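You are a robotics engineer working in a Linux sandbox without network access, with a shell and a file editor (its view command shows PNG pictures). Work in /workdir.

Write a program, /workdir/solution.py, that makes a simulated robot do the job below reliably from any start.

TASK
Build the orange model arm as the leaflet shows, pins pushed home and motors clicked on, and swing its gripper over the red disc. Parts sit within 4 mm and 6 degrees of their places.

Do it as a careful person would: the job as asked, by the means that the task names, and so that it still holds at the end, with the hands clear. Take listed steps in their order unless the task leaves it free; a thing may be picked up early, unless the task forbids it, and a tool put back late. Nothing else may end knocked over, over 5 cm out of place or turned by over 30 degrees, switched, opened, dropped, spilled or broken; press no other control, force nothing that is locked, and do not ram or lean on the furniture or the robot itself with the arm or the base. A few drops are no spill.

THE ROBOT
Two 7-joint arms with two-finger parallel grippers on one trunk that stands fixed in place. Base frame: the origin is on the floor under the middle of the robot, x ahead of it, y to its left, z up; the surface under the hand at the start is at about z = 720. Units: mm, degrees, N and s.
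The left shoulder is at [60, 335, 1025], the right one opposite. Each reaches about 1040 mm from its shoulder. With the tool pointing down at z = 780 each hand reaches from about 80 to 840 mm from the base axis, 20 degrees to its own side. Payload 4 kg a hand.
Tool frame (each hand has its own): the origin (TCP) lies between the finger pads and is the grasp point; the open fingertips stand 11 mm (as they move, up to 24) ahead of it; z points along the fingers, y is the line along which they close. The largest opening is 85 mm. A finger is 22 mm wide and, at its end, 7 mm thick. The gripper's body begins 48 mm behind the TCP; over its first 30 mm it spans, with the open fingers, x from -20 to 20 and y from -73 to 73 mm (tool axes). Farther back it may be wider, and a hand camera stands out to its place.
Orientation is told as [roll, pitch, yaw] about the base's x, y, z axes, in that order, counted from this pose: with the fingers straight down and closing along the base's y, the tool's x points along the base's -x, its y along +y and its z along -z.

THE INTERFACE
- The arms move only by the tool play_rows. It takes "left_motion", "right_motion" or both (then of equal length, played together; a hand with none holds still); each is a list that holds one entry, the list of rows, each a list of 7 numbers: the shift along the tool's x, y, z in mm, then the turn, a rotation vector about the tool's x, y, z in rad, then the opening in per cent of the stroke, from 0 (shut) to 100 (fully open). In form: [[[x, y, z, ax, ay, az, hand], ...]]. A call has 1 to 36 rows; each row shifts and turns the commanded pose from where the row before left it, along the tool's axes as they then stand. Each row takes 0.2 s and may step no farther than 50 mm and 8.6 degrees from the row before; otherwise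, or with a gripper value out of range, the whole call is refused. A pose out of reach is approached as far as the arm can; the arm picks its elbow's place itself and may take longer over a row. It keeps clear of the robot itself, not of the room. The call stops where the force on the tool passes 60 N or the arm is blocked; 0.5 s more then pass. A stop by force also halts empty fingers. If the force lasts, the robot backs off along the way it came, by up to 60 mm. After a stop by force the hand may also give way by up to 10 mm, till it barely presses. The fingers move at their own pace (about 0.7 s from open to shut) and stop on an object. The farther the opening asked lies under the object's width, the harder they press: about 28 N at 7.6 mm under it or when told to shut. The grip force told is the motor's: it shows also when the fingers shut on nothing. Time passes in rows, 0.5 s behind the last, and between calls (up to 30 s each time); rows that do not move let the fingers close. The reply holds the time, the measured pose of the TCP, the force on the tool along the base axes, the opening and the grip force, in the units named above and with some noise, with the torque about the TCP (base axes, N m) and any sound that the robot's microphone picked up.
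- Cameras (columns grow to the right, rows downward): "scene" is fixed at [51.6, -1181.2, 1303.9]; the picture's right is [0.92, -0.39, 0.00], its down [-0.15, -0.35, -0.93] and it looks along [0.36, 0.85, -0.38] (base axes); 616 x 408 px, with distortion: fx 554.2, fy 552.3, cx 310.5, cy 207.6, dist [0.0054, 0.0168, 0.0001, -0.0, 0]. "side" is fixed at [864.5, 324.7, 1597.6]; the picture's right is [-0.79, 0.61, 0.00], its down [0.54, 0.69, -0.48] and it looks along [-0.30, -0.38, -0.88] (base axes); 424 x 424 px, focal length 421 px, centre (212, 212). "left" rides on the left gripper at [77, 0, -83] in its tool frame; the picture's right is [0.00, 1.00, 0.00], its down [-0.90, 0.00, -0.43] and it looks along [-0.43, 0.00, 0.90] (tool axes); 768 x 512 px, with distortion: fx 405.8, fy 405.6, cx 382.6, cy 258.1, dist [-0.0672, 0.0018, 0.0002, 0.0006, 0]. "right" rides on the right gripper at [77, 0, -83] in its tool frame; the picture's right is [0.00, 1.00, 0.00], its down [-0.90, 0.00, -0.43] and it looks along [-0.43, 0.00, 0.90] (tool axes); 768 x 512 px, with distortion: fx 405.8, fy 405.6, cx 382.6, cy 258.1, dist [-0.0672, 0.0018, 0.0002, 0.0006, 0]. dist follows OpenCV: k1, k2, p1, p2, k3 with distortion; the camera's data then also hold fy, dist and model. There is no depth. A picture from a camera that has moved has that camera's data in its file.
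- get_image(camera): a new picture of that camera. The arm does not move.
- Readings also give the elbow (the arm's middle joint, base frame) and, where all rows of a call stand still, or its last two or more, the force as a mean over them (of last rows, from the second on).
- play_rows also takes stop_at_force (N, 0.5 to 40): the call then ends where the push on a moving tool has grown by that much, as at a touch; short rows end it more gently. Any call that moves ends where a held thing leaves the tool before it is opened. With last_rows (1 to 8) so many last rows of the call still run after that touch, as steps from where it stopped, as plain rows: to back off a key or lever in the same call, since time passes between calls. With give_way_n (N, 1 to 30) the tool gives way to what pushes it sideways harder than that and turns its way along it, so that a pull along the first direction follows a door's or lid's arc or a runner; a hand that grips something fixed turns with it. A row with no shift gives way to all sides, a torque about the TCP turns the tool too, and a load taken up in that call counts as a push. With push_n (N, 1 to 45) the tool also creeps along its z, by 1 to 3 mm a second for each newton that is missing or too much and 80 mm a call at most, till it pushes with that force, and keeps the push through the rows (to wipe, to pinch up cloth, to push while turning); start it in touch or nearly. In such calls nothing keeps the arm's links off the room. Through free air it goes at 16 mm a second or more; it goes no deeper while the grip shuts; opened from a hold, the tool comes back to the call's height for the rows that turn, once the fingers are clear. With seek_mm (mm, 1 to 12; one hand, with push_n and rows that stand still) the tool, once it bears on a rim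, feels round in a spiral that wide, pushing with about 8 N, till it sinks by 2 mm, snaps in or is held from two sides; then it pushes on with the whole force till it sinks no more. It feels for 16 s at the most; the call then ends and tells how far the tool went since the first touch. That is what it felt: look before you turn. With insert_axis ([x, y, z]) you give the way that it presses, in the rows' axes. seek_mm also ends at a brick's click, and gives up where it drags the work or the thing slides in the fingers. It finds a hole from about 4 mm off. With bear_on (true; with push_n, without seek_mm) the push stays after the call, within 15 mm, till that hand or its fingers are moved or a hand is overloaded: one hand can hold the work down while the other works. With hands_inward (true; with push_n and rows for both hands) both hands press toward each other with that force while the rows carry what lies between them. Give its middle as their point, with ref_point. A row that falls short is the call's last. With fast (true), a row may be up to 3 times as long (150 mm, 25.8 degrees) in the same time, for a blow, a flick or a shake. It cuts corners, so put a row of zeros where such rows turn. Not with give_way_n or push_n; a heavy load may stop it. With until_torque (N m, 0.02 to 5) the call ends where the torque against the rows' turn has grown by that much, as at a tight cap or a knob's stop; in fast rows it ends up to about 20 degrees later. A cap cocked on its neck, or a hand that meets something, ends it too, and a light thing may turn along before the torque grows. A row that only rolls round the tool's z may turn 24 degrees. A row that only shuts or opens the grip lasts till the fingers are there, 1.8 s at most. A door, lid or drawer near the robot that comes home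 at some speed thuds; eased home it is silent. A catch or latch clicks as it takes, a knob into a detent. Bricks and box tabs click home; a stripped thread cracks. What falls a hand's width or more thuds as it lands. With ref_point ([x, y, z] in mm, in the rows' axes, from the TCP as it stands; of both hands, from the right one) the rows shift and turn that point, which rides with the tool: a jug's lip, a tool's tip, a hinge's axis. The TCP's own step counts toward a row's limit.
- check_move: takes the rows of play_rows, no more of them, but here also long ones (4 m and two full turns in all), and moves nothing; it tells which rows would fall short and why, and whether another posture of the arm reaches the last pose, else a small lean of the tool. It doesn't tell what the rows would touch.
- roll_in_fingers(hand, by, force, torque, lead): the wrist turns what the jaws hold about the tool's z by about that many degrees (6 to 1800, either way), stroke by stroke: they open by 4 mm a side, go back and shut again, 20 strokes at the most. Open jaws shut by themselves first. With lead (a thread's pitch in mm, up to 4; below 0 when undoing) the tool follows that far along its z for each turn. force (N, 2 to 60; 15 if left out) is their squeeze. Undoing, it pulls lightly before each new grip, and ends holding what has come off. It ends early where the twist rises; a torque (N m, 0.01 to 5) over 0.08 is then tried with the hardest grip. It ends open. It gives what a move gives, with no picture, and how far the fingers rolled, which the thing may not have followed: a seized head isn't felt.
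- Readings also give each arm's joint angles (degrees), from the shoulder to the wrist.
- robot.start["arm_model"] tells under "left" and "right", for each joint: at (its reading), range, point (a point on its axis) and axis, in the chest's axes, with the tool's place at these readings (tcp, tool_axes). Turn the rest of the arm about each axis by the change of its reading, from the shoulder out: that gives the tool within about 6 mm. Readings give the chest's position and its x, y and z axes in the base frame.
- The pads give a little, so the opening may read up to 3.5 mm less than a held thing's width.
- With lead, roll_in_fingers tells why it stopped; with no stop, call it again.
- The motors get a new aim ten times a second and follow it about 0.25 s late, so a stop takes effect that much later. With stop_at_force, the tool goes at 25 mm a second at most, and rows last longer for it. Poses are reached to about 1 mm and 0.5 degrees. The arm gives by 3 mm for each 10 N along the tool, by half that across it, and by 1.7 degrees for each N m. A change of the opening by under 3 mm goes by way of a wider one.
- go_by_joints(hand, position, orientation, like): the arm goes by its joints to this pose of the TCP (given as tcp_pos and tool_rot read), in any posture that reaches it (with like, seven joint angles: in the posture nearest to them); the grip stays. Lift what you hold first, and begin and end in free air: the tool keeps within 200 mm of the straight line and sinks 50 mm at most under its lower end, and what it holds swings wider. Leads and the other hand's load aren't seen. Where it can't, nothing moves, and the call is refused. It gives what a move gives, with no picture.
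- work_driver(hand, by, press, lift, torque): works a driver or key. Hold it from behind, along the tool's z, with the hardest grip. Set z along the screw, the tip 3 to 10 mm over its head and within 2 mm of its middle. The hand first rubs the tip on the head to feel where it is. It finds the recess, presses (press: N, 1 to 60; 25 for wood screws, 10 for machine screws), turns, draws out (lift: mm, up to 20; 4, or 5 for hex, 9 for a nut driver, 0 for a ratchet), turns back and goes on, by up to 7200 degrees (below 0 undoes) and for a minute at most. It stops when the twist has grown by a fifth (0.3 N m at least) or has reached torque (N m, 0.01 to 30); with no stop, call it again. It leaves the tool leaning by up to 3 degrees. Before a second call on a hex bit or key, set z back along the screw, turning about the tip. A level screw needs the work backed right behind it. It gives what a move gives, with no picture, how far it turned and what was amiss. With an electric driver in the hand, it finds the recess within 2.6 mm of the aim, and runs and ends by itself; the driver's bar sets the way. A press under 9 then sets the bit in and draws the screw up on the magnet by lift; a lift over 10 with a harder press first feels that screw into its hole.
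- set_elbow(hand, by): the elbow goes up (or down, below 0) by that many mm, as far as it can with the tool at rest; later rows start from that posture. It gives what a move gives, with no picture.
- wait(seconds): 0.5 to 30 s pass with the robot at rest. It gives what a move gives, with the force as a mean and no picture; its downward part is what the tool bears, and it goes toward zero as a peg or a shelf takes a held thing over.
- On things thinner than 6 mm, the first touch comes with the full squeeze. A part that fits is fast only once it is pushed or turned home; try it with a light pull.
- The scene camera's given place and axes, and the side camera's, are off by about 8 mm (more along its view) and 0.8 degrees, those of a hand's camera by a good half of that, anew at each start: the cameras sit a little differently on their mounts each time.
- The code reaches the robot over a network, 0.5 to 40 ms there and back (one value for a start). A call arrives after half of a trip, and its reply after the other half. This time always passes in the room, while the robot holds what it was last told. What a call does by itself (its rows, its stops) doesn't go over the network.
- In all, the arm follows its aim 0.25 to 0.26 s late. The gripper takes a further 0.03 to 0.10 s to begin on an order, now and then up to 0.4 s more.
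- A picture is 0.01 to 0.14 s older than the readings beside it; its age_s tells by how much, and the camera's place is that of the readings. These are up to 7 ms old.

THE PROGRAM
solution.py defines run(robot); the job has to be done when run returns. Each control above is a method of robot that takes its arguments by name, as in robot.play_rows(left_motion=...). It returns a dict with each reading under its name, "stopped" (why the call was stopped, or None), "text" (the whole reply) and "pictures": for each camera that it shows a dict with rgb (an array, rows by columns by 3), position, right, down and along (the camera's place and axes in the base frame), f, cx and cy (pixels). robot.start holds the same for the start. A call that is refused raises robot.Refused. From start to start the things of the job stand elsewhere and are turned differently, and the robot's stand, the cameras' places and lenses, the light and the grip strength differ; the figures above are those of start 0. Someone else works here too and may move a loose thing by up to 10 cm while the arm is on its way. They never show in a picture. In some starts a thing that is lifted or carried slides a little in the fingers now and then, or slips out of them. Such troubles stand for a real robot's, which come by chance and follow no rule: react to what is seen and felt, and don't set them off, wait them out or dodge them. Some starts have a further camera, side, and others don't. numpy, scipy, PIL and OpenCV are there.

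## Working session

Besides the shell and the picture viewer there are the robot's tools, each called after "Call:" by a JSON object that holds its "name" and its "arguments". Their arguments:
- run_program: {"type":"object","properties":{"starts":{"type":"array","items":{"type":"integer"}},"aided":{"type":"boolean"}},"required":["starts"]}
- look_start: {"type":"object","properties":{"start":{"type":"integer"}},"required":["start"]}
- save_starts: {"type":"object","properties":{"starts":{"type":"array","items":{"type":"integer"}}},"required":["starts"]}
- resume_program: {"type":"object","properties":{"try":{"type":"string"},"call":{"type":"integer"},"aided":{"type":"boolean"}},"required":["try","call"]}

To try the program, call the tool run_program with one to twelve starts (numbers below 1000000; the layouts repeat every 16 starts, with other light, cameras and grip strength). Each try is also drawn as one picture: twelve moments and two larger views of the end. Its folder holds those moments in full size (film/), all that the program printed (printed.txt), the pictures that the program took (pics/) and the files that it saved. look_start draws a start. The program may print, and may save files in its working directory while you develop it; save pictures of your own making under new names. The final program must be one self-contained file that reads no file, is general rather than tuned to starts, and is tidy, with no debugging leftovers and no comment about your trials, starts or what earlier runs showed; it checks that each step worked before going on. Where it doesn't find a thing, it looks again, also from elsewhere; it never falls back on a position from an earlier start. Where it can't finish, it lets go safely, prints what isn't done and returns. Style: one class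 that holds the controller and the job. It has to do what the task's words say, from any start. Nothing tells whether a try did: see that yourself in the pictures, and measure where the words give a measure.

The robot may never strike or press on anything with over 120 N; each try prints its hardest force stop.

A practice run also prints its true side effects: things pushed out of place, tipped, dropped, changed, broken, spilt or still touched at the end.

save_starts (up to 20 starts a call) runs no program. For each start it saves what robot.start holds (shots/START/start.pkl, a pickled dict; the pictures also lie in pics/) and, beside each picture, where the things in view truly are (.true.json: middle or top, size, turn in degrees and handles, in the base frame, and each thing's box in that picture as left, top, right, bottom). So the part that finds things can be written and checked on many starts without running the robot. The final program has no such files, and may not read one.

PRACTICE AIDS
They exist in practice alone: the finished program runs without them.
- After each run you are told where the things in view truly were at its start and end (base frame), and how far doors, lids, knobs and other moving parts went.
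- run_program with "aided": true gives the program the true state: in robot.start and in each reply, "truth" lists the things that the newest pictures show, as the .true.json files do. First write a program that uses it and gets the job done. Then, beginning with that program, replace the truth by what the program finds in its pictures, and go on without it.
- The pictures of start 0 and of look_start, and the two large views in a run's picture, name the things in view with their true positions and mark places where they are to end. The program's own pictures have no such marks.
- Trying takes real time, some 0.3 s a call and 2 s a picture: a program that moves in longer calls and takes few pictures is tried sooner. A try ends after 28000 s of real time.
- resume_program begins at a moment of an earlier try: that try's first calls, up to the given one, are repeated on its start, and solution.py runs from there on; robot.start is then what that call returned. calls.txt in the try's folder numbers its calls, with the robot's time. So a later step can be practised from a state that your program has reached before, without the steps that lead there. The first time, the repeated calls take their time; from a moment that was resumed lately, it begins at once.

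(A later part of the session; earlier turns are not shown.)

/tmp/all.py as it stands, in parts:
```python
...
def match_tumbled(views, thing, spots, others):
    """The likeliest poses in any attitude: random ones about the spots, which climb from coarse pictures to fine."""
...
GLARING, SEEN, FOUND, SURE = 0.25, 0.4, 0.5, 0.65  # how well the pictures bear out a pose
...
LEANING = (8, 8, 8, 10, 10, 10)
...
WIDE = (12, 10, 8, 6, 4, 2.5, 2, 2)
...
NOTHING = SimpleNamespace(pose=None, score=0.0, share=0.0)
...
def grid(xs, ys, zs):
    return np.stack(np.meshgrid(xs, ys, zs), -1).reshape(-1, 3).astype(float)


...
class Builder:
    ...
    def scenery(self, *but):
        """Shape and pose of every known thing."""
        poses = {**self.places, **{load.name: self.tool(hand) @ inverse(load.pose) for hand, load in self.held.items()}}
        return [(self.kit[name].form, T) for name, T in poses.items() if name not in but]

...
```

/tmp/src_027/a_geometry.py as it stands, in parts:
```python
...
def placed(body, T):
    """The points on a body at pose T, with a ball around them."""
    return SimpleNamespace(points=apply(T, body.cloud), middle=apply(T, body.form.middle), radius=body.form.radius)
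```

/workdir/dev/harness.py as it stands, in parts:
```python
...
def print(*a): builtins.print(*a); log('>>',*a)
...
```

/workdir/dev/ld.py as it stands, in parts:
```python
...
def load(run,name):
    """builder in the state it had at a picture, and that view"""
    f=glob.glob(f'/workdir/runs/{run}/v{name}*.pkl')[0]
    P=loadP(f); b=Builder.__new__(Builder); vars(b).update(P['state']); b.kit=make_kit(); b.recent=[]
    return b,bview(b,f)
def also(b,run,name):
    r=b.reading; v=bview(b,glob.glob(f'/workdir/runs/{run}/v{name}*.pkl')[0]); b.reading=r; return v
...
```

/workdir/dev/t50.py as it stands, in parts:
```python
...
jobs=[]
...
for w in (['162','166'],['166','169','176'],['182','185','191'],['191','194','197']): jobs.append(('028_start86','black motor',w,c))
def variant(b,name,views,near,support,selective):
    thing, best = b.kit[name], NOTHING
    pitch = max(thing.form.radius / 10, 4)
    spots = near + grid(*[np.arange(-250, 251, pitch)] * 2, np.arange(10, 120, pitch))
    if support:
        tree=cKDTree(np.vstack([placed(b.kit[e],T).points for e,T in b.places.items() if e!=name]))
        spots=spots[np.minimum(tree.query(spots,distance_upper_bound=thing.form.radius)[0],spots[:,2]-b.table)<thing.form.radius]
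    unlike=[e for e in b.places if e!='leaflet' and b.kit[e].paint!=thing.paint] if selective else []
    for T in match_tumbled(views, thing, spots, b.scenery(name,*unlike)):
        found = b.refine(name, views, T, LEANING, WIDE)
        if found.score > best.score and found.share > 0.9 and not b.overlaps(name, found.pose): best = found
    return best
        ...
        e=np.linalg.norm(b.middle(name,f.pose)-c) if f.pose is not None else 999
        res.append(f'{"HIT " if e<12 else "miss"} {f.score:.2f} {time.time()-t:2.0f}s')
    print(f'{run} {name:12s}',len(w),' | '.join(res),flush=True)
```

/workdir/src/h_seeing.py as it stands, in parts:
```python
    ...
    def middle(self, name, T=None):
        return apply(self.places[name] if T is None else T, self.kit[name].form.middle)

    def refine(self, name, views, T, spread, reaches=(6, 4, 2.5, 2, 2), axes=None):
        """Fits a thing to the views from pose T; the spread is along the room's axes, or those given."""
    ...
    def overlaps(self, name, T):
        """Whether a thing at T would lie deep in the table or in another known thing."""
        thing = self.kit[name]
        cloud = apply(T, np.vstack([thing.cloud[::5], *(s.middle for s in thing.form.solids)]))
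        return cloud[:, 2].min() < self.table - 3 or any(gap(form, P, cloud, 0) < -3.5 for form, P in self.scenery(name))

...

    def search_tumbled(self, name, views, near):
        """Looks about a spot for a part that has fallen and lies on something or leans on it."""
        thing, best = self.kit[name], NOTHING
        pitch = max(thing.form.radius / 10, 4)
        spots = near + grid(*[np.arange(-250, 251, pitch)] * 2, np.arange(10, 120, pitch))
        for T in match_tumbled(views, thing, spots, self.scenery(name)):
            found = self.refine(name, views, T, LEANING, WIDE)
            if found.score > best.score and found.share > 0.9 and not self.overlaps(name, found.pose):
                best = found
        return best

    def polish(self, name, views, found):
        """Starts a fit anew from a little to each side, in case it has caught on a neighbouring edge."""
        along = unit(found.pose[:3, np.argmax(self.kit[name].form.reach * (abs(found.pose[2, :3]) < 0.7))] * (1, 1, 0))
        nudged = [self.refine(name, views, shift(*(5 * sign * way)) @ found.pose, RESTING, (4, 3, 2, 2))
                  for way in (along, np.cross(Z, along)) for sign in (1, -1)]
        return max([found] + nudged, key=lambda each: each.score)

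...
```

```bash
cd /workdir; cat src/k_job.py; cat dev/harness.py; cat dev/x3.py; cat dev/x6.py
```

```text
    # ------------------------------------------------------------ the steps

    def open_steps(self):
        return [step for step in STEPS if step.name not in self.built or step.name in self.unfastened]

    def assemble(self, step):
        """One move toward having this step of the leaflet done."""
        for hand in [hand for hand, load in self.held.items() if load.name != step.name]:
            return self.lay_down(hand)
        if step.name in self.unfastened:
            return self.squeeze(step) if step.proud else self.press(step)
        P = self.berth(step)
        path = self.way_in(step, P)
        if not self.held:
            for name in self.missing:
                return self.find(name)
            if self.jolted and self.built:
                return self.inspect(SEATED)
            for name in self.loose_near(self.kit[step.name].form, [shift(*each) @ P for each in path], 4, step.name):
                return self.move_aside(name)
        ready = self.bring(step.name, P, path)
        if ready:
            self.insert(step, *ready)

    def build(self):
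        """Works through the steps that are still open, in the leaflet's order."""
        tries = dict.fromkeys(STEP, 0)
        while self.open_steps():
            step = self.open_steps()[0]
            tries[step.name] += 1
            if tries[step.name] > 18:
                raise Stuck(f"the {step.name} would not go on")
            self.assemble(step)
            if step not in self.open_steps():
                self.shunned = []

    def swing_over(self):
        for _ in range(5):
            if abs(self.swing_left()) < 0.6:
                return
            for hand in list(self.held):
                self.lay_down(hand)
            self.swing()

    def inspect(self, spread):
        """Looks at the model from three sides, measures its parts anew, and reopens the steps that have come undone."""
        views, self.jolted = [], False
        for _ in range(3):
            views += self.look_at(self.middle("plate") + (30 + 6 * len(self.built)) * Z, 300, views, slants=(45, 60))
        doubts = [step for step in STEPS if step.name in self.built
                  and (self.follow(step.name, spread) < SEEN or not self.sits(step, 3))]
        for step in doubts[::-1]:
            if all(STEP[name].parent != step.name for name in self.built):
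                self.built.remove(step.name)
                self.check_seat(step)
                if step.name in self.built and self.sits(step, 2):
                    self.unfastened.discard(step.name)

    def let_go_safely(self, hand):
        """Lays the load on a free patch, or else sets it down where it is."""
        with contextlib.suppress(Stuck):
            self.lay_down(hand)
        if hand in self.held:
            self.move(hand, shift(z=self.table - self.tool(hand)[2, 3]) @ self.aim[hand], 5, stop_at_force=4)
            self.let_go(hand, min(OPEN, self.width(hand) + 12))

    def work(self):
        self.survey(*self.tour())
        for _ in range(4):
            self.build()
            self.swing_over()
            self.inspect(SWUNG)
            if not self.open_steps() and abs(self.swing_left()) < 1.2:
                return
        raise Stuck("the model does not pass its last check")

    def run(self):
        try:
            self.work()
            print("The arm is built, and its gripper hangs over the disc.")
        except (Stuck, self.robot.Refused) as reason:
            print(f"Stopped: {reason}.")
            print("Not done:", *(f"the {step.name};" for step in self.open_steps()), "the swing over the disc.")
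        with contextlib.suppress(self.robot.Refused):
            for hand in list(self.held):
                self.let_go_safely(hand)
            for hand in SIDE:
                self.park(hand)


# ================= dev harness
import pickle,time,os,traceback,copy,builtins,warnings; warnings.filterwarnings('ignore',message='Gimbal')
np.set_printoptions(suppress=True,linewidth=200,precision=1)
_log=open('log.txt','w',buffering=1)
def log(*a): builtins.print(*a,file=_log)
def print(*a): builtins.print(*a); log('>>',*a)
STATE=('arms','aim','opening','mounts','table','unknown_height','places','held','missing','built','clicks','unfastened','shunned','misses','jolted')
class Spy:
    def __init__(s,r): s.r=r; s.start=r.start; s.Refused=r.Refused; s.n=0; s.t=0; s.t0=time.time(); s.wall=0; s.depth=0
    def __getattr__(s,name):
        f=getattr(s.r,name)
        def call(**kw):
            t=time.time(); pad='  '*s.depth
            try: L=f(**kw)
            except s.Refused as e: log(pad,'REFUSED',name,str(e)[:200]); s.n+=1; raise
            s.wall+=time.time()-t; s.n+=1; s.t=L.get('time',s.t)
            if name=='check_move':
                if any('fall short' in k and v for k,v in L.items()): log(pad,'check:',L['text'][:300].replace('\n',' | '))
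            elif name!='get_image':
                h=kw.get('hand') or ('left' if 'left_motion' in kw else 'right')
                extra=[l[:260] for l in L['text'].split('\n') if not any(l.startswith(k) for k in('time','left_','right_','chest')) and 'joints allow' not in l]
                opt={k:(np.round(v,2).tolist()) for k,v in kw.items() if 'motion' not in k and k!='hand'}
                log(pad,f"#{s.n} {s.t:.0f}s/{time.time()-t:.1f} {h[0]} {len(kw.get(h+'_motion',[[]])[0])}",opt or '',L[h+'_tcp_pos'],L[h+'_tool_rot'],'F',L.get(h+'_mean force',L[h+'_force']),'w',L[h+'_grip_width'],L[h+'_gripper_force'],*extra,'J',np.round(L[h+'_joint angles']).astype(int))
            return L
        return call
def state_of(b): return {k:getattr(b,k) for k in STATE}
def dump_view(b,hand,P,name):
    P=dict(P); P['last']={k:v for k,v in b.reading.items() if k!='pictures'}; P['cam']=hand
    P['state']=state_of(b)
    P['rgb']=cv2.imencode('.png',P['rgb'])[1]
    pickle.dump(P,open(name+'.pkl','wb'))
_view_of=Builder.view_of
def view_of(b,hand,P):
    v=_view_of(b,hand,P); v.name=f'v{b.robot.n:03d}{hand[0]}'
    if isinstance(b.robot,Spy): dump_view(b,hand,P,v.name); log('  '*b.robot.depth,'pic',v.name)
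    return v
Builder.view_of=view_of
def brief(x):
    if isinstance(x,np.ndarray) and x.shape==(4,4): return f'<{x[:3,3]} {Rotation.from_matrix(x[:3,:3]).as_euler("xyz",degrees=True)}>'
    if isinstance(x,SimpleNamespace):
        if hasattr(x,'image'): return getattr(x,'name','view')
        if hasattr(x,'parent'): return x.name
        return '{'+' '.join(f'{k}={brief(v)}' for k,v in vars(x).items() if not callable(v))+'}'
    if isinstance(x,(list,tuple)): return '['+' '.join(brief(v) for v in x[:6])+']'
    if isinstance(x,(float,np.floating)): return f'{x:.2f}'
    return str(x)[:80]
def watch(*names,enter=True):
    for n in names:
        def mk(n,f):
            def g(b,*a,**k):
                r=b.robot; t=time.time(); w=r.wall
                if enter:
                    log('  '*r.depth+f'{n}(',*[brief(x) for x in a],f') @{r.n}')
                    if n in('assemble','swing','inspect'): pickle.dump((state_of(b),r.n),open(f's{r.n:03d}.pkl','wb'))
                r.depth+=1
                try: out=f(b,*a,**k)
                finally: r.depth-=1
                if enter: log('  '*r.depth+f'={n}',brief(out),f'cpu {time.time()-t-r.wall+w:.1f}')
                else: log('  '*r.depth+f'{n}(',*[brief(x) for x in a[:2]],') =',brief(out),f'cpu {time.time()-t-r.wall+w:.1f}')
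                return out
            return g
        if hasattr(Builder,n): setattr(Builder,n,mk(n,getattr(Builder,n)))
def resume(robot,f):
    b=Builder.__new__(Builder); st,n=pickle.load(open(f,'rb')); vars(b).update(st)
    b.robot=Spy(robot); b.robot.n=n; b.reading=robot.start; b.kit=make_kit(); b.recent=[]; return b
watch('find_fixture','tour','survey','find','assemble','take','pass_over','lay_down','move_aside','rake','right_way_up','clear_seat','inspect','insert','follow_load','follow','lose','look_at','check_seat','approach','squeeze','press','swing','line_up','push_in','lean'); watch('recognise','plan','plan_passing',enter=False)
_refine=Builder.refine
def refine(b,name,views,T,*a,**k):
    r=_refine(b,name,views,T,*a,**k)
    import sys
    if sys._getframe(1).f_code.co_name not in('settle_on','polish','<listcomp>','recognise','survey'):
        d=to_step(inverse(T)@r.pose); log('  '*b.robot.depth,'refine',name,f'{r.score:.2f} {r.share:.2f}',brief(r.pose),'d',d[:3],d[3:]*57.3)
    return r
Builder.refine=refine

def seats(b):
    for n in b.built: log('   seat',n,np.array(b.off_seat(STEP[n],b.places[n])),brief(b.places[n]))
def finish(b):
    r=b.robot
    pickle.dump((state_of(b),r.n),open(f's{r.n:03d}.pkl','wb')); seats(b)
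    print('built',len(b.built),'real',round(time.time()-r.t0),'robot',round(r.wall))
def run(robot):
    r=Spy(robot); b=Builder(r)
    try: b.run()
    except Exception as e: log(traceback.format_exc()); print('EXC',repr(e))
    if 'gripper' in b.built: log('swing left',b.swing_left())
    finish(b)
# stress: forced drops while carrying (practice only)
DROPS=4
_rows=Builder.rows; _travel=Builder.travel; _play=Builder.play
def travel(b,hand,goal,*beyond):
    b.drop_now = hand in b.held and b.held[hand].name in b.to_drop
    try: return _travel(b,hand,goal,*beyond)
    finally: b.drop_now=False
def play(b,hand,poses,**o):
    if getattr(b,'drop_now',False) and hand in b.held and len(poses)>5:
        b.drop_now=False; name=b.held[hand].name; b.to_drop.remove(name)
        poses=list(poses)+[poses[-1]]*5
        b.drop_at=int(b.rng.integers(0,min(len(poses),36)-6)); print('DROP',name,b.drop_at,len(poses),poses[b.drop_at+1][:3,3].round())
    return _play(b,hand,poses,**o)
def rows(b,hand,poses):
    R=_rows(b,hand,poses); k=getattr(b,'drop_at',None)
    if k is not None:
        b.drop_at=None
        for r in R[hand+'_motion'][0][k:k+3]: r[6]=min(100,100*(b.held[hand].width+5)/OPEN)
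    return R
Builder.travel=travel; Builder.play=play; Builder.rows=rows
def run(robot):
    r=Spy(robot); b=Builder(r)
    b.rng=np.random.default_rng(int(robot.start['pictures']['left']['rgb'].sum())); HEAVY=['pedestal','turret','cradle','disc','lower arm','forearm']; b.to_drop=list(b.rng.choice(HEAVY,3,replace=False))+list(b.rng.choice([n for n in STEP if n not in HEAVY],1))
    try: b.run()
    except Exception as e: log(traceback.format_exc()); print('EXC',repr(e))
    if 'gripper' in b.built: log('swing left',b.swing_left())
    finish(b)
```

```bash
cd /workdir; python3 - <<'E'
p='src/h_seeing.py'; s=open(p).read()
a=s.index('    def search_tumbled'); b=s.index('    def polish')
s=s[:a]+'''    def search_tumbled(self, name, views, near):
        """Looks about a spot for a part that has fallen and lies on something or leans on it."""
        thing, best = self.kit[name], NOTHING
        pitch = max(thing.form.radius / 10, 4)
        spots = near + grid(*[np.arange(-250, 251, pitch)] * 2, np.arange(10, 120, pitch))
        supports = cKDTree(np.vstack([placed(self.kit[each], T).points for each, T in self.places.items()]))
        gaps = supports.query(spots, distance_upper_bound=thing.form.radius)[0]
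        spots = spots[np.minimum(gaps, spots[:, 2] - self.table) < thing.form.radius]
        unlike = [each for each in self.places if each != "leaflet" and self.kit[each].paint != thing.paint]
        for masked in (self.scenery(name, *unlike), self.scenery(name)):
            for T in match_tumbled(views, thing, spots, masked) if best.score < SURE else ():
                found = self.refine(name, views, T, LEANING, WIDE)
                if found.score > best.score and found.share > 0.9 and not self.overlaps(name, found.pose):
                    best = found
        return best

'''+s[b:]
open(p,'w').write(s)
E
head -30 src/a_geometry.py; grep -n "paint" src/*.py | head -20
cat > dev/t51.py <<'E'
__name__='x'
src=open('dev/t50.py').read()
exec(src[:src.index('def variant')])
for run,name,w,c in jobs[int(sys.argv[1])::2]:
    b,v=load(run,w[-1]); V=[also(b,run,k) for k in w]
    b.places.pop(name,None)
    t=time.time(); f=b.search_tumbled(name,V,np.r_[c[:2]+(40,-30),b.table])
    e=np.linalg.norm(b.middle(name,f.pose)-c) if f.pose is not None else 999
    print(f'{run} {name:12s}',len(w),f'{"HIT " if e<12 else "miss"} {f.score:.2f} {time.time()-t:2.0f}s',flush=True)
E
cat dev/ld.py; bash dev/mk.sh dev/x3.py; (python3 dev/t51.py 0 > /tmp/a0 2>&1 & python3 dev/t51.py 1 > /tmp/a1 2>&1; wait); cat /tmp/a0 /tmp/a1
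```

```text
import contextlib
import functools
import itertools
from types import SimpleNamespace

import cv2
import numpy as np
from scipy.spatial import ConvexHull, cKDTree
from scipy.spatial.transform import Rotation

X, Y, Z = np.eye(3)


# ---------------------------------------------------------------- rigid poses (4 x 4, mm)

def unit(v):
    v = np.asarray(v, float)
    return v / np.maximum(np.linalg.norm(v, axis=-1, keepdims=True), 1e-12)


def pose(place=(0, 0, 0), axes=None):
    T = np.eye(4)
    T[:3, 3] = place
    if axes is not None:
        T[:3, :3] = axes
    return T


def shift(x=0.0, y=0.0, z=0.0):
    return pose((x, y, z))
src/a_geometry.py:84:def solid(points, paint, creased=True):
src/a_geometry.py:97:    return SimpleNamespace(planes=planes, faces=points[hull.simplices], paint=paint, crease=crease,
src/a_geometry.py:101:def block(xs, ys, zs, paint, bevel=0.0):
src/a_geometry.py:107:    return solid(corners, paint)
src/a_geometry.py:116:def drum(radius, zs, paint, top=0.0, foot=0.0, at=(0, 0)):
src/a_geometry.py:123:    return solid(np.vstack(rings), paint)
src/a_geometry.py:126:def slab(profile, ys, paint):
src/a_geometry.py:128:    return solid([(x, y, z) for x, z in profile for y in ys], paint)
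src/a_geometry.py:210:    """Points spread over the surface of a shape, with the paint at each."""
src/a_geometry.py:211:    spots, paints = [], []
src/a_geometry.py:221:        paints += [s.paint] * len(spots[-1])
src/a_geometry.py:222:    return np.vstack(spots), np.array(paints)
src/d_parts.py:68:def motor_shape(paint):
src/d_parts.py:69:    return shape([drum(11.9, (11.2, 30.1), paint, 2.2), drum(11.9, (0, 11.2), "steel", 0.5)])
src/e_kit.py:43:def part(form, paint, twins=SINGLE, downs=(-Z,), pinches=(), spacing=2.5):
src/e_kit.py:44:    """A thing with its main paint and the turns that leave it unchanged.
src/e_kit.py:49:    cloud, paints = skin(form, spacing)
src/e_kit.py:50:    return SimpleNamespace(form=form, paint=PAINTS[paint], twins=twins, is_round=twins is ROUND, cloud=cloud,
src/e_kit.py:51:                           paints=np.array([PAINTS[p] for p in paints]), drawn=set(),
src/f_search.py:14:def paint_layers(image, usual):
exec(open('/workdir/dev/base.py').read())
def load(run,name):
    """builder in the state it had at a picture, and that view"""
    f=glob.glob(f'/workdir/runs/{run}/v{name}*.pkl')[0]
    P=loadP(f); b=Builder.__new__(Builder); vars(b).update(P['state']); b.kit=make_kit(); b.recent=[]
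    return b,bview(b,f)
def also(b,run,name):
    r=b.reading; v=bview(b,glob.glob(f'/workdir/runs/{run}/v{name}*.pkl')[0]); b.reading=r; return v
def br(T): return f'<{T[:3,3].round(1)} {Rotation.from_matrix(T[:3,:3]).as_euler("xyz",degrees=True).round(1)}>'
def st(run,n):
    b=Builder.__new__(Builder); s,n=pickle.load(open(f'/workdir/runs/{run}/s{n}.pkl','rb')); vars(b).update(s); b.kit=make_kit(); b.recent=[]
    b.reading={}
    for h in SIDE:
        b.reading[h+'_tcp_pos']=b.aim[h][:3,3]; b.reading[h+'_tool_rot']=to_angles(b.aim[h]); b.reading[h+'_grip_width']=b.opening[h]
    return b
022_start41 elbow pin    3 HIT  0.74 23s
023_start2 cradle       3 miss 0.00 25s
023_start7 pedestal     2 HIT  0.79 12s
024_start11 lower arm    2 HIT  0.87 11s
024_start7 forearm      2 HIT  0.86 11s
025_start52 pedestal     3 HIT  0.77 17s
025_start54 cradle       2 HIT  0.85 14s
025_start62 pedestal     2 HIT  0.85 13s
028_start81 disc         2 HIT  0.81 17s
028_start90 turret       3 HIT  0.78 19s
028_start83 elbow pin    2 HIT  0.73 10s
028_start83 elbow pin    3 miss 0.26 24s
028_start83 elbow pin    3 HIT  0.64 20s
028_start86 black motor  3 HIT  0.57 25s
028_start86 black motor  3 HIT  0.62 24s
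023_start13 turret       3 miss 0.00 27s
023_start4 turret       2 HIT  0.85 11s
024_start11 pedestal     2 HIT  0.92 11s
024_start13 turret       2 HIT  0.91 12s
024_start9 lower arm    2 HIT  0.85 10s
025_start54 turret       2 HIT  0.89 12s
025_start60 cradle       2 HIT  0.89 12s
025_start63 lower arm    2 HIT  0.90 15s
028_start85 turret       2 HIT  0.88 17s
028_start91 turret       3 HIT  0.79 22s
028_start83 elbow pin    3 HIT  0.77 14s
028_start83 elbow pin    3 HIT  0.69 10s
028_start86 black motor  2 miss 0.00 21s
028_start86 black motor  3 miss 0.49 21s
```

```bash
cd /workdir; cat src/i_planning.py
```

```text
    # ------------------------------------------------------------ planning

    def seat(self, step):
        """Where a part belongs. The arm is built swung aside, so that it stands clear of the disc."""
        if step.name == "turret" and step.name not in self.built:
            return pose(self.places[step.parent][:3, 3], self.places["plate"][:3, :3]) @ step.seat @ turn(Z, ASIDE)
        return self.places[step.parent] @ step.seat

    def berth(self, step):
        """Where the hand leaves a part: in its seat, or standing proud of it where the fingers need the room."""
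        return self.seat(step) @ shift(*(-step.proud * step.way))

    def stance(self, grip, T, cost, clouds, own, path):
        """Checks a tool pose at a part: room for the shut hand along the path, and for the open one to come or go."""
        shut, room = hand_shape(round(grip.width)), 8.0
        if self.height(shut, T) < 2:
            return None
        for offset in path:
            room = least_gap(shut, shift(*offset) @ T, clouds, room)
            if room < 1.5:
                return None
        options = []
        for spare, extra in zip(grip.spares, (0, 0.2, 0.5)):
            opening, free = min(OPEN, grip.width + spare), room
            for back, cramped in ((0, None), (10, None), (22, None), (35, 3.5), (50, 2.5), (HOVER, 0)):
                free = least_gap(hand_shape(round(opening)), backed(T, back), clouds + [own], free)
                if free < 1.5:
                    break
                if cramped is not None:
                    options.append(SimpleNamespace(grip=grip, pose=T, opening=opening, hover=back,
                                                   cost=cost + extra + cramped + 3 * ramp(free, 8, 1.5)))
            if free == room:
                break
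        return min(options, key=lambda option: option.cost, default=None)

    def stances(self, hand, name, P, grips, path=STILL, but=()):
        """For a part at pose P: a floor for the cost of each grip, and a function that gives a grip's best stance."""
        thing = self.kit[name]
        clouds, own = self.obstacles(name, *but), placed(thing, P)
        poses = P @ thing.twins @ np.array([grip.pose for grip in grips])[:, None]
        costs = self.strain(hand, poses)

        def judge(g, k):
            stance = self.stance(grips[g], poses[g, k], costs[g, k], clouds, own, path)
            if stance:
                stance.twin, ends = thing.twins[k], [backed(stance.pose, stance.hover), shift(*path[-1]) @ stance.pose]
                shunned = any(each == hand and max(apart(end, bad)) < 25 for each, bad in self.shunned for end in ends)
                return None if shunned or np.isinf(self.strain(hand, ends).max()) else stance

        return costs.min(1), functools.lru_cache(None)(lambda g: cheapest(costs[g], functools.partial(judge, g)))

    def way_in(self, step, P):
        """The shifts by which a part stands off its seat on its way in."""
        return [-back * (P[:3, :3] @ step.way) for back in (0, 8, 18, step.depth + 5, step.depth + 30)]

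    @staticmethod
    def shortlist(grips, stances, count):
        """The best few stances, each costed with its grip."""
        floors, best = stances
        floors, found = floors + [grip.cost for grip in grips], []
        for g in np.argsort(floors):
            if np.isinf(floors[g]) or len(found) == count:
                break
            found += [SimpleNamespace(**{**vars(stance), "cost": stance.cost + grips[g].cost})
                      for stance in [best(g)] if stance]
        return found

    def meeting(self, name, giver, given, taken):
        """Where in the air two hands can both hold a part by these tool poses in its axes."""
        apart_axis = aligned(unit(given[:3, 2] - taken[:3, 2]), -SIDE[giver] * Y)
        centred = shift(*-(given[:3, 3] + taken[:3, 3]) / 2)
        poses = np.array([pose(spot) @ turn(Z, yaw) @ turn(Y, pitch) @ apart_axis @ centred
                          for spot in grid((480, 600), (-80, 80), self.table + np.array((150, 300)))
                          for yaw in (-25, 0, 25) for pitch in range(0, 360, 15)])
        costs = (self.strain(giver, poses @ given) + self.strain(OTHER[giver], poses @ taken)
                 + (poses[:, 2, 3] - self.table) / 300)
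        clouds, form = self.obstacles(name), hand_shape(50)

        def judge(k):
            P = poses[k]
            ends = {giver: P @ given, OTHER[giver]: P @ taken}
            bodies = [(self.kit[name].form, P)] + [(form, backed(T, back)) for T in ends.values() for back in (0, HOVER)]
            if (all(min(self.height(body, T), least_gap(body, T, clouds, 31)) > 30 for body, T in bodies)
                    and all(self.strain(hand, backed(T, HOVER)) < np.inf for hand, T in ends.items())):
                return SimpleNamespace(pose=P, cost=costs[k])

        return cheapest(costs, judge)

    def plan_passing(self, name, giver, picks, puts, bound):
        """The best hand-over that leads from one of the picks to one of the other hand's puts."""
        thing = self.kit[name]
        triples = [(pick, put, twin @ put.grip.pose) for pick in picks for put in puts
                   for twin in thing.twins[::2 if thing.is_round else 1]]
        spreads = np.array([angle(pick.grip.pose[:3, 2], taken[:3, 2]) for pick, _, taken in triples])
        costs = np.array([pick.cost + put.cost for pick, put, _ in triples]) + np.where(
            spreads > 55, 3 + (spreads / 90) ** 2, np.inf)

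        def judge(k):
            pick, put, taken = triples[k]
            given, opening, room = pick.grip.pose, min(OPEN, put.grip.width + 16), 8.0
            for giving, taking, backs in ((pick.grip.width, opening, ((0, 0), (0, 15), (0, 40))),
                                          (min(OPEN, pick.grip.width + 12), put.grip.width, ((0, 0), (15, 0), (40, 0)))):
                for giver_back, taker_back in backs:
                    room = gap(hand_shape(round(taking)), inverse(backed(given, giver_back)) @ backed(taken, taker_back),
                               hand_body(2 * round(giving / 2)).cloud, room)
                    if room < 3:
                        return None
            meeting = self.meeting(name, giver, given, taken)
            return meeting and SimpleNamespace(
                hand=giver, pick=pick, taken=hold(taken, put.grip.width), opening=opening,
                meeting=meeting.pose, cost=costs[k] + 2 * ramp(room, 8, 3) + max(meeting.cost - 6, 0) / 4)

        return cheapest(costs, judge, bound, 15)

    def plan(self, name, P, path, grips):
        """How to take a lying part so that it can be brought to pose P: by one hand, or by way of the other."""
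        squared, best = [hold(grip.square, grip.width, grip.cost) for grip in grips], None
        picks = {hand: self.stances(hand, name, self.places[name], grips) for hand in SIDE}
        puts = {hand: self.stances(hand, name, P, squared, path) for hand in SIDE}
        for hand in SIDE:
            def judge(g):
                pick = picks[hand][1](g)
                put = pick and puts[hand][1](g)
                return put and SimpleNamespace(hand=hand, pick=pick, cost=grips[g].cost + pick.cost + put.cost)

            floors = picks[hand][0] + puts[hand][0] + [grip.cost for grip in grips]
            best = cheapest(floors, judge, best.cost if best else np.inf) or best
        for hand in SIDE if grips is self.kit[name].grips and (best is None or best.cost > 8) else ():
            best = self.plan_passing(name, hand, self.shortlist(grips, picks[hand], 25),
                                     self.shortlist(grips, puts[OTHER[hand]], 25), best.cost - 2 if best else np.inf) or best
        return best

    def free_spots(self, name):
        """Poses on the bench, the best first, where a part would lie well clear of the edges and of everything else."""
        thing, plate = self.kit[name], self.places["plate"]
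        others = cKDTree(np.vstack([cloud.points[::3, :2] for cloud in self.obstacles(name)]))
        spots = apply(plate, grid(np.arange(-280, 441, 30), np.arange(-190, 171, 30), [0]))
        spots = spots[(spots[:, 0] > 400) & (spots[:, 0] < 750)]
        beside_model = np.linalg.norm(spots - plate[:3, 3], axis=1)
        poses, costs = [], []
        for order, rest in enumerate(thing.rests):
            for yaw in range(0, 1 if thing.is_round and abs(rest[2, 2]) > 0.99 else 360, 45):
                T = turn(Z, yaw) @ shift(*-apply(rest, thing.form.middle)[:2]) @ rest
                points = spots[:, None] + apply(T, thing.cloud[::len(thing.cloud) // 60])
                flat = apply(inverse(plate), points)[..., :2]
                room = np.minimum(others.query(points[..., :2])[0],
                                  np.minimum(flat - BENCH[0], BENCH[1] - flat).min(-1) - 25).min(1)
                cost = abs(beside_model - 220) / 8 - np.minimum(room, 65) + 15 * min(order, 2)
                for k in [k for k in np.argsort(cost) if room[k] > 15][:5]:
                    poses.append(pose(spots[k]) @ T)
                    costs.append(cost[k])
        return [poses[k] for k in np.argsort(costs)]

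    def loose_near(self, form, poses, within, *but):
        """The loose parts, the nearest first, that lie so near to a shape at any of the poses."""
        gaps = {name: min(gap(form, P, placed(self.kit[name], T).points, within) for P in poses)
                for name, T in self.places.items() if name not in (*FIXTURES, *self.built, *but)}
        return sorted((name for name in gaps if gaps[name] < within), key=gaps.get)
```

```bash
cd /workdir; cat src/j_handling.py
```

```text
    # ------------------------------------------------------------ handling

    def let_go(self, hand, opening, back=HOVER):
        """Opens the fingers, leaves the load where it is, and draws back."""
        load = self.held.pop(hand, None)
        if load:
            self.places[load.name] = self.tool(hand) @ inverse(load.pose)
        self.set_fingers(hand, opening)
        self.move(hand, backed(self.aim[hand], 25), 9)
        self.move(hand, backed(self.aim[hand], back - 25))

    def hover(self, hand, stance):
        """Brings an empty hand before a stance, with the other out of its way. False if it doesn't get there."""
        self.park(OTHER[hand])
        self.set_fingers(hand, stance.opening)
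        return self.travel(hand, backed(stance.pose, stance.hover), stance.pose)

    def clasp(self, hand, name, T, grip, back=HOVER):
        """Goes from hovering to tool pose T and shuts the fingers. False if they don't close on the part."""
        if self.creep(hand, T, T[:3, 2], (22, 6)):
            opening = self.opening[hand]
            self.set_fingers(hand, 0)
            if abs(self.width(hand) - grip.width) < 5:
                self.held[hand] = SimpleNamespace(name=name, **vars(hold(grip.square, grip.width)))
                return True
            self.set_fingers(hand, opening)
        self.let_go(hand, self.opening[hand], back)
        return False

    def take(self, hand, name, pick):
        """Picks up a lying part, after a last look at it."""
        if not self.hover(hand, pick):
            return False
        view, before = self.look(hand), self.places[name]
        found = self.refine(name, [view], before, RESTING, NEAR)
        if found.share < 0.3:  # The fingers hide it.
            found.pose = before
        elif found.score < FOUND:
            self.lose(name)
            return False
        self.places[name] = found.pose
        self.check_around([view], name)
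        if self.missing or misfit(self.kit[name], before, found.pose) > 4:
            return False
        if not self.clasp(hand, name, found.pose @ inverse(before) @ pick.pose, pick.grip, pick.hover):
            self.lose(name)
            return False
        P, step, lift = self.places.pop(name), STEP[name], 25 * Z
        if step.parent in ("plate", *self.built) and self.off_seat(step, P)[1] < 6:
            lift = -(self.seat(step)[:3, :3] @ step.way) * (step.depth + 15)
        if self.move(hand, shift(*lift) @ self.aim[hand], 9):
            self.follow_load(hand, [self.look(hand)])
        return hand in self.held

    def follow_load(self, hand, views):
        """Measures how a part sits in the fingers, also after it has slid. Gives how well the views show it."""
        load = self.held[hand]
        thing, tool = self.kit[load.name], self.tool(hand)
        T = tool @ inverse(load.pose)
        found = self.refine(load.name, views, T, GRIPPED, NEAR, tool)
        if found.score < SURE:
            turns = [tool @ turn(Y, degrees) @ inverse(load.pose)
                     for degrees in (0, *np.arange(-72, 73, min(6, 300 / thing.form.radius)))]
            spots = grid(np.arange(-24, 25, 2), [0], np.arange(-10, 31, 2)) @ tool[:3, :3].T
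            for P in [P for view in views for P in match([view], thing, turns, spots, 4, self.scenery(load.name), 2, 8)]:
                found = max(found, self.refine(load.name, views, P, GRIPPED, NEAR, tool),
                            key=lambda each: each.score - min(misfit(thing, T, each.pose) / 100, 0.1))
        if found.score > SEEN:
            load.pose = inverse(found.pose) @ tool
        return found.score

    def pass_over(self, giver, passing):
        """Hands the load to the other hand."""
        taker, load = OTHER[giver], self.held[giver]
        self.set_fingers(taker, passing.opening)
        if not (self.park(taker) and self.travel(giver, passing.meeting @ load.pose)):
            return False
        planned, views = load.pose, [self.look(giver)]
        self.follow_load(giver, views)
        if misfit(self.kit[load.name], inverse(planned), inverse(load.pose)) > 3:
            return False
        T = self.tool(giver) @ inverse(load.pose) @ passing.taken.pose
        if not (self.travel(taker, backed(T, HOVER), backed(T, 10)) and giver in self.held):
            return False
        views.append(self.look(taker))
        self.follow_load(giver, views)
        found = self.refine(load.name, views[1:], self.tool(giver) @ inverse(load.pose), (2, 2, 2, 1, 1, 1))
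        if not self.clasp(taker, load.name, found.pose @ passing.taken.pose, passing.taken):
            return False
        self.held.pop(giver, None)
        self.let_go(giver, min(OPEN, load.width + 12))
        return self.park(giver)

    def bring(self, name, P, path):
        """One move toward holding a part so that it can be put at pose P. Gives hand and stance once it can."""
        hand, grips = self.holder(name), self.kit[name].grips
        if hand is None:
            plan = self.plan(name, P, path, grips) or self.plan(name, P, path, leaning(grips))
            if plan is None:
                return self.move_aside(name) if self.best_stance(name, P, grips, path) else self.clear_seat(name, P, grips, path)
            if not self.take(plan.hand, name, plan.pick):
                return None
            hand = plan.hand
        load = self.held[hand]
        put = self.stances(hand, name, P, [load], path)[1](0)
        if put is None or put.cost > 7:
            puts = self.shortlist(grips, self.stances(OTHER[hand], name, P, grips, path), 25)
            passing = self.plan_passing(name, hand, [SimpleNamespace(grip=load, cost=0)], puts,
                                        put.cost - 2 if put else np.inf)
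            if passing:
                self.pass_over(hand, passing)
                return None
        if put is None:
            self.lay_down(hand)
        return put and (hand, put)

    def lay_down(self, hand):
        """Lays the load on a free patch of the table, in whichever way this grip allows."""
        load = self.held[hand]
        path = [back * Z for back in (0, 10, 30)]
        for (lift, bound), P in itertools.product(((0, 7), (5, 9), (12, np.inf)), self.free_spots(load.name)):
            put = self.stances(hand, load.name, shift(z=lift) @ P, [load], path)[1](0)
            if put and put.cost < bound and self.park(OTHER[hand]) and self.travel(hand, shift(z=30) @ put.pose, put.pose):
                self.follow_load(hand, [self.look(hand)])
                drop = self.clearance(hand, self.tool(hand), [], np.inf)
                self.move(hand, shift(z=-drop - 1 + lift / 6) @ self.tool(hand), 5, stop_at_force=4)
                self.let_go(hand, put.opening, put.hover)
                if load.name in self.places:
                    found = self.settle_on(load.name, [self.look(hand)], P @ put.twin)
                    self.places[load.name] = found.pose
                    if found.score < FOUND:
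                        self.lose(load.name)
            if hand not in self.held:
                return
        raise Stuck(f"there is no room to lay down the {load.name}")

    def best_stance(self, name, P, grips, path=STILL, but=()):
        """The hand and the stance that suit a part at pose P best, or None."""
        options = [(hand, stance) for hand in SIDE
                   for stance in self.shortlist(grips, self.stances(hand, name, P, grips, path, but), 8)]
        return min(options, key=lambda entry: entry[1].cost, default=None)

    def in_the_way(self, name, P, grips, path=STILL, tried=()):
        """A loose part that has to go before a hand has room at a part at pose P, or None if that wouldn't help."""
        near = self.loose_near(self.kit[name].form, [P], 100, name, *tried)
        return next((each for k, each in enumerate(near) if self.best_stance(name, P, grips, path, near[:k + 1])), None)

    def clear_seat(self, name, P, grips, path):
        neighbour = self.in_the_way(name, P, grips, path)
        if neighbour is None:
            raise Stuck(f"there is no room for the hand at the seat of the {name}")
        self.move_aside(neighbour)

    def move_aside(self, name, tried=()):
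        """Takes a loose part by any grip and lays it on a free patch, or else makes room for that."""
        grips, P = self.kit[name].grips, self.places[name]
        option = self.best_stance(name, P, grips) or self.best_stance(name, P, leaning(grips))
        if option is None:
            neighbour = self.in_the_way(name, P, grips, tried=tried)
            return self.move_aside(neighbour, (name, *tried)) if neighbour else self.rake(name)
        if self.take(option[0], name, option[1]):
            self.lay_down(option[0])

    def rake(self, name):
        """Pushes a part that leaves the fingers no room into the open, with the shut fingertips."""
        thing, P, clouds = self.kit[name], self.places[name], self.obstacles(name)
        own, tips = placed(thing, P), hold(np.eye(4), 0, 0, (0,))

        def room(way):
            flat = apply(inverse(self.places["plate"]), own.middle + way)[:2]
            return min(np.minimum(flat - BENCH[0], BENCH[1] - flat).min() - 60, 0) + sum(
                least_gap(thing.form, shift(*(part * way + 1.5 * Z)) @ P, clouds, 40 * part) / part for part in (0.1, 0.3, 0.6, 1))

        def judge(k):
            T = poses[k % len(poses)]
            if gap(hand_shape(0), T, own.points, 0) < -2:
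                while gap(hand_shape(0), T, own.points, 4) < 3:
                    T = shift(*(-2 * unit(way))) @ T
                stance = self.stance(tips, T, costs[k], clouds, own, [part * way for part in (0, 0.3, 0.6, 1)])
                return stance and SimpleNamespace(hand=list(SIDE)[k // len(poses)], **vars(stance))

        top = own.points[:, 2].max() - self.table
        ways = sorted(45 * ROUND[:, :3, 0], key=room, reverse=True)
        for way in ways[2 * len(self.shunned) % 12:][:12]:
            tries = list(itertools.product((0.2, 0.5, 0.8), (0, -15, 15), (0, -25, 25), (0, -25, 25), range(0, 360, 90)))
            poses = [from_angles(np.r_[own.middle[:2], self.table + part * top] + aside * np.cross(Z, unit(way)),
                                 (roll, pitch, heading(way) + yaw)) @ shift(z=-fingertip(0))
                     for part, aside, roll, pitch, yaw in tries]
            costs = np.concatenate([self.strain(hand, poses) + [4 * part + abs(aside) / 10 for part, aside, *_ in tries]
                                    for hand in SIDE])
            stance = cheapest(costs, judge, enough=10)
            if stance:
                break
        else:
            raise Stuck(f"the {name} lies where no hand can get at it")
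        if self.hover(stance.hand, stance):
            if self.creep(stance.hand, stance.pose, stance.pose[:3, 2], (22, 6)):
                self.move(stance.hand, shift(*way) @ stance.pose, 5, stop_at_force=10)
                self.move(stance.hand, shift(*(-3 * unit(way))) @ self.aim[stance.hand])
                self.places[name] = shift(*(self.tool(stance.hand) - stance.pose)[:2, 3]) @ P
            self.let_go(stance.hand, 0, stance.hover)
            self.shunned.append((stance.hand, stance.pose))
            self.lose(name)

    # ------------------------------------------------------------ putting together

    def follow(self, name, spread=SEATED):
        """Measures a built part anew; whatever stands on it goes along. Gives how well the recent views show it."""
        thing, T = self.kit[name], self.places[name]
        found = self.refine(name, self.recent, T, spread, NEAR, pose(T[:3, 3]))
        if found.score < SURE and found.share > 0.2 and name in SWINGING:
            turns = [self.swung(degrees) @ T for degrees in (0, *np.arange(-30, 31, 1.5))]
            for P in match(self.recent[-3:], thing, turns, grid((-3, 0, 3), (-3, 0, 3), [0]), 2)[:2]:
                found = max(found, self.refine(name, self.recent, P, spread, axes=pose(P[:3, 3])),
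                            key=lambda each: each.score - min(misfit(thing, T, each.pose) / 100, 0.1))
        if found.score > SEEN and found.share > 0.3:
            self.shift_built(name, found.pose @ inverse(T))
        return found.score * (found.share > 0.3)

    def swung(self, degrees):
        """The change of pose by a swing about the pedestal."""
        axis = pose(self.middle("pedestal"))
        return axis @ turn(Z, degrees) @ inverse(axis)

    def shift_built(self, name, change):
        self.places[name] = change @ self.places[name]
        for each in STEPS:
            if each.parent == name and each.name in self.built:
                self.shift_built(each.name, change)

    def follow_chain(self, name, spread=SEATED):
        """Measures a built part and all that it stands on, from the plate up."""
        if name != "plate":
            self.follow_chain(STEP[name].parent, spread)
            self.follow(name, spread)

    def off_seat(self, step, T):
        """How far a part at T stands out of its seat and beside it (mm), and how far it is turned from it (degrees)."""
        thing, own = self.kit[step.name], inverse(self.seat(step)) @ T
        out = -own[:3, 3] @ step.way
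        turned = (angle(own[:3, 2], Z) if thing.is_round or step.name == "turret"
                  else min(apart(own, twin)[1] for twin in thing.twins))
        return out, np.linalg.norm(own[:3, 3] + out * step.way), turned

    def sits(self, step, slack):
        """Whether a part is in its seat, standing out of it by less than the slack."""
        out, beside, turned = self.off_seat(step, self.places[step.name])
        return out < slack and beside < 6 and turned < 12

    def seen_at_seat(self, step, least=FOUND):
        """Whether the recent views show a part at its seat. It counts as built if it sits there, as loose if it sticks."""
        best = NOTHING
        for out in np.arange(0, step.depth + step.proud + 5, step.proud or 6):
            P = self.seat(step) @ shift(*(-out * step.way))
            found = self.refine(step.name, self.recent, P, (1.5, 1.5, 1.5, 2, 2, 3), NEAR)
            best = found if found.score > best.score + 0.03 else best
            if best.score > SURE:
                break
        if 0.15 < best.score < FOUND:
            askew = self.refine(step.name, self.recent, best.pose, LEANING, WIDE)
            best = askew if askew.score > FOUND + 0.1 else best
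        if best.score > least:
            self.places[step.name] = best.pose
            if self.sits(step, 17 if step.proud else 6 if step.clicks else 3.5):
                self.built.append(step.name)
                if step.proud or step.clicks:
                    self.unfastened.add(step.name)
                else:  # Its seat tells its height better than a picture does.
                    self.places[step.name][2, 3] = self.seat(step)[2, 3]
                    self.follow(step.name)
        return best.score > least

    def check_seat(self, step):
        """Measures a part that was left at its seat, from further sides if there is any doubt."""
        for count in range(3):
            if count:
                self.look_at(self.middle(step.name, self.seat(step)), 240, self.recent, slants=(35, 55), name=step.name)
            if step.parent != "plate":
                self.follow(step.parent)
            seen = self.seen_at_seat(step, GLARING if step.proud and count == 2 else FOUND)
            if step.name in self.built or seen and count:
                return
        self.lose(step.name)

    def line_up(self, step, hand):
        """Measures the load and its seat, with the other hand looking on where one view isn't enough. False if unseen."""
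        def measure():
            return self.follow_load(hand, views), 1.0 if step.parent == "plate" else self.follow(step.parent)

        views = [self.look(hand)]
        scores = (0, 0) if step.depth > 25 or self.misses[step.name] else measure()
        if min(scores) < FOUND:
            tip = step.way * ((self.kit[step.name].form.points @ step.way).max() - step.depth - 10)
            views += self.look_at(apply(self.berth(step), tip), 230, slants=(45, 60, 75), name=step.name,
                                  along=self.tool(hand)[:3, 1])
            if not self.park(OTHER[hand]) or hand not in self.held:
                return False
            scores = measure()
        if scores[0] < SEEN:
            self.lay_down(hand)
        elif scores[1] < SEEN:
            self.misses[step.name] += 1
            if self.misses[step.name] > 3:
                self.lose(step.parent)
        return min(scores) >= SEEN

    def push_in(self, step, hand, T, way):
        """Pushes the load along the way to tool pose T, yielding to what rubs it sideways. Gives the mm it stays short."""
        def short():
            return (T[:3, 3] - self.tool(hand)[:3, 3]) @ way

        def busy():
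            return hand in self.held and (short() > 2.5 or step.clicks and self.clicks == clicks)

        clicks, end, left = self.clicks, shift(*(way * (0 if step.proud else 1.5))) @ T, np.inf
        self.move(hand, end, 4, stop_at_force=step.force)
        while busy() and short() < left - 1.5:
            left = short()
            self.play(hand, [self.aim[hand]] * 2)
            felt = np.array(self.reading.get(hand + "_mean force", self.reading[hand + "_force"]))
            aside = felt - (felt @ way) * way
            nudge = shift(*(1.5 * unit(aside) * (np.linalg.norm(aside) > 0.6)))
            end = nudge @ end
            self.move(hand, nudge @ shift(*(-3 * way)) @ self.aim[hand])
            self.move(hand, end, 2.5, stop_at_force=step.force)
        if busy() and step.force > 3:
            self.play(hand, [self.aim[hand]] * 3, push_n=14 if step.clicks else 8, seek_mm=4,
                      insert_axis=[float(v) for v in way @ self.aim[hand][:3, :3]])
        return short()

    def lean(self, name, hand, way):
        """By how many mm a built part has leant away from a push, which takes too little force to be felt."""
        T, foot, views = self.places[name], pose(self.places["pedestal"][:3, 3]), [self.look(hand)]
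        leant = [foot @ turn(np.cross(Z, way), degrees) @ inverse(foot) @ T for degrees in (0, 2.5, 5, 7.5)]
        for count in range(2):
            if count:
                views += self.look_at(self.middle(name), 260, slants=(30, 45), name=name)
                self.park(OTHER[hand])
            found = max((self.refine(name, views, P, SWAYED, NEAR) for P in leant), key=lambda each: each.score)
            if found.score > FOUND:
                break
        self.recent = []
        return (found.pose - T)[:3, 3] @ way

    def insert(self, step, hand, put):
        """Brings the held part before its seat, lines it up by eye, and pushes it in by feel."""
        load, hover = self.held[hand], shift(*self.way_in(step, self.berth(step))[-1]) @ put.pose
        if not (self.park(OTHER[hand]) and self.travel(hand, hover, put.pose) and self.line_up(step, hand)):
            return
        P, misses = self.berth(step), self.misses[step.name]
        T, way = P @ put.twin @ load.pose, P[:3, :3] @ step.way
        if sum(apart(T, put.pose)) > 10:
            return
        if step.proud:  # A pin that comes too high lifts the outer part of the joint and runs into the inner one.
            T = shift(z=(-0.4, -1.3, -0.4, -2.2, 0.6)[misses % 5]) @ T
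        elif misses > 1:
            T = shift(*(P @ turn(Z, 135 * misses))[:3, 0] * 1.5) @ T
        clicks, self.recent = self.clicks, []
        self.creep(hand, shift(*(-way * (step.depth + 2))) @ T, way, (8, 3))
        short = self.push_in(step, hand, T, way) if hand in self.held else np.inf
        clicked = step.clicks and self.clicks > clicks
        slack = 4 if step.proud else np.inf if clicked else max(2.5, 0.55 * step.depth - 2)
        if hand not in self.held or short > slack or step.proud and short + self.lean(step.parent, hand, way) > 7:
            self.misses[step.name] += 1
            self.move(hand, shift(*(-way * max(step.depth + 20 - short, 15))) @ self.aim[hand], 6)
            if hand in self.held and self.misses[step.name] == 5:  # Begin afresh with this part.
                self.lay_down(hand)
                if step.name in self.places:
                    self.lose(step.name)
            return
        self.let_go(hand, put.opening, put.hover)
        self.look(hand)
        self.check_seat(step)
        if clicked:
            self.unfastened.discard(step.name)

    def approach(self, name, grips, path=STILL):
        """Brings a hand to one of the tool poses at a built part, after a last look. Gives the hand, or None."""
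        P = self.seat(STEP[name]) if STEP[name].proud else self.places[name]
        option = self.best_stance(name, P, grips, path)
        if option is None:
            return self.clear_seat(name, P, grips, path)
        hand, stance = option
        if not self.hover(hand, stance):
            return None
        anchor = STEP[name].parent if STEP[name].proud else name
        before = self.places[anchor]
        self.look(hand)
        self.follow(anchor)
        T, self.recent = self.places[anchor] @ inverse(before) @ stance.pose, []
        if self.creep(hand, T, T[:3, 2], (22, 6)):
            return hand
        self.let_go(hand, stance.opening, stance.hover)

    def squeeze(self, step):
        """Pushes a pin in with one finger, then shuts the fingers across its head and the far side of the joint."""
        way = self.seat(step)[:3, :3] @ step.way
        grips = [hold(shift(z=-1) @ aligned(Y, Z) @ turn(Z, roll) @ shift(z=bite - fingertip(74)), 74, cost, (0,))
                 for roll in (0, 180) for bite, cost in ((7, 0), (3, 1))]
        path = [0 * way, 9 * way, 21 * way]
        if not self.best_stance(step.name, self.seat(step), grips, path):
            return self.press(step)
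        hand = self.approach(step.name, grips, path)
        if hand:
            start = self.aim[hand]
            self.move(hand, shift(*(21 * way)) @ start, 4, stop_at_force=3)
            self.move(hand, backed(shift(*(8.6 * way)) @ start, fingertip(49) - fingertip(74)), 6)
            self.set_fingers(hand, 0)
            if 44 < self.width(hand) < 49.5:
                self.unfastened.remove(step.name)
                self.places[step.name] = self.seat(step)
            self.let_go(hand, 68)
            self.look(hand)
            self.follow_chain(step.name)

    def press(self, step):
        """Presses with the shut fingertips: a motor till it clicks on, a pin till its head meets the joint."""
        way = self.seat(step)[:3, :3] @ step.way
        grips = [hold(aligned(Z, step.way) @ shift(z=-37.8 - lean / 9) @ turn(X, lean) @ shift(z=-fingertip(0)), 0, 0, (0,))
                 for lean in (0, 15, 30, 45)]
        hand = self.approach(step.name, grips, [0 * way, 18 * way])
        if hand:
            self.move(hand, shift(*(22 * way)) @ self.aim[hand], 3, stop_at_force=20 if step.clicks else 3)
            self.move(hand, shift(*(-5 * way)) @ self.aim[hand])
            self.unfastened.remove(step.name)
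            self.places[step.name] = self.seat(step)
            self.let_go(hand, 0)
            self.look(hand)
            self.follow_chain(step.name)

    def swing_left(self):
        """By how many degrees the arm has yet to swing for its gripper to hang over the middle of the disc."""
        axis = self.middle("pedestal")
        return (heading(self.middle("disc") - axis) - heading(self.middle("gripper") - axis) + 180) % 360 - 180

    def swing(self):
        """Leads the end of the forearm round, loosely between the fingers: a little too far and back, to centre the joints."""
        grips = [hold(shift(155, 0, 13) @ turn(Y, 180 + lean) @ turn(Z, roll) @ shift(z=5 - fingertip(36)), 36)
                 for lean in (0, -15, 15) for roll in (0, 180)]
        hand = self.approach("forearm", grips)
        if hand:
            axis, degrees, start = self.middle("pedestal"), self.swing_left(), self.aim[hand]
            self.set_fingers(hand, 35)
            beyond, end = degrees + np.sign(degrees) * np.array((JOINT_PLAY + 0.6, -0.6))
            parts = np.r_[np.linspace(0, beyond, int(abs(beyond) / 1.5) + 2)[1:], np.linspace(beyond, end, 6)]
            self.play(hand, [self.swung(part) @ start for part in parts], stop_at_force=8)
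            self.shift_built("turret", self.swung(heading(self.tool(hand)[:3, 3] - axis) - heading(start[:3, 3] - axis)))
            self.let_go(hand, 56)
            self.look(hand)
            self.follow("forearm", SWUNG)
            self.follow("gripper")
```

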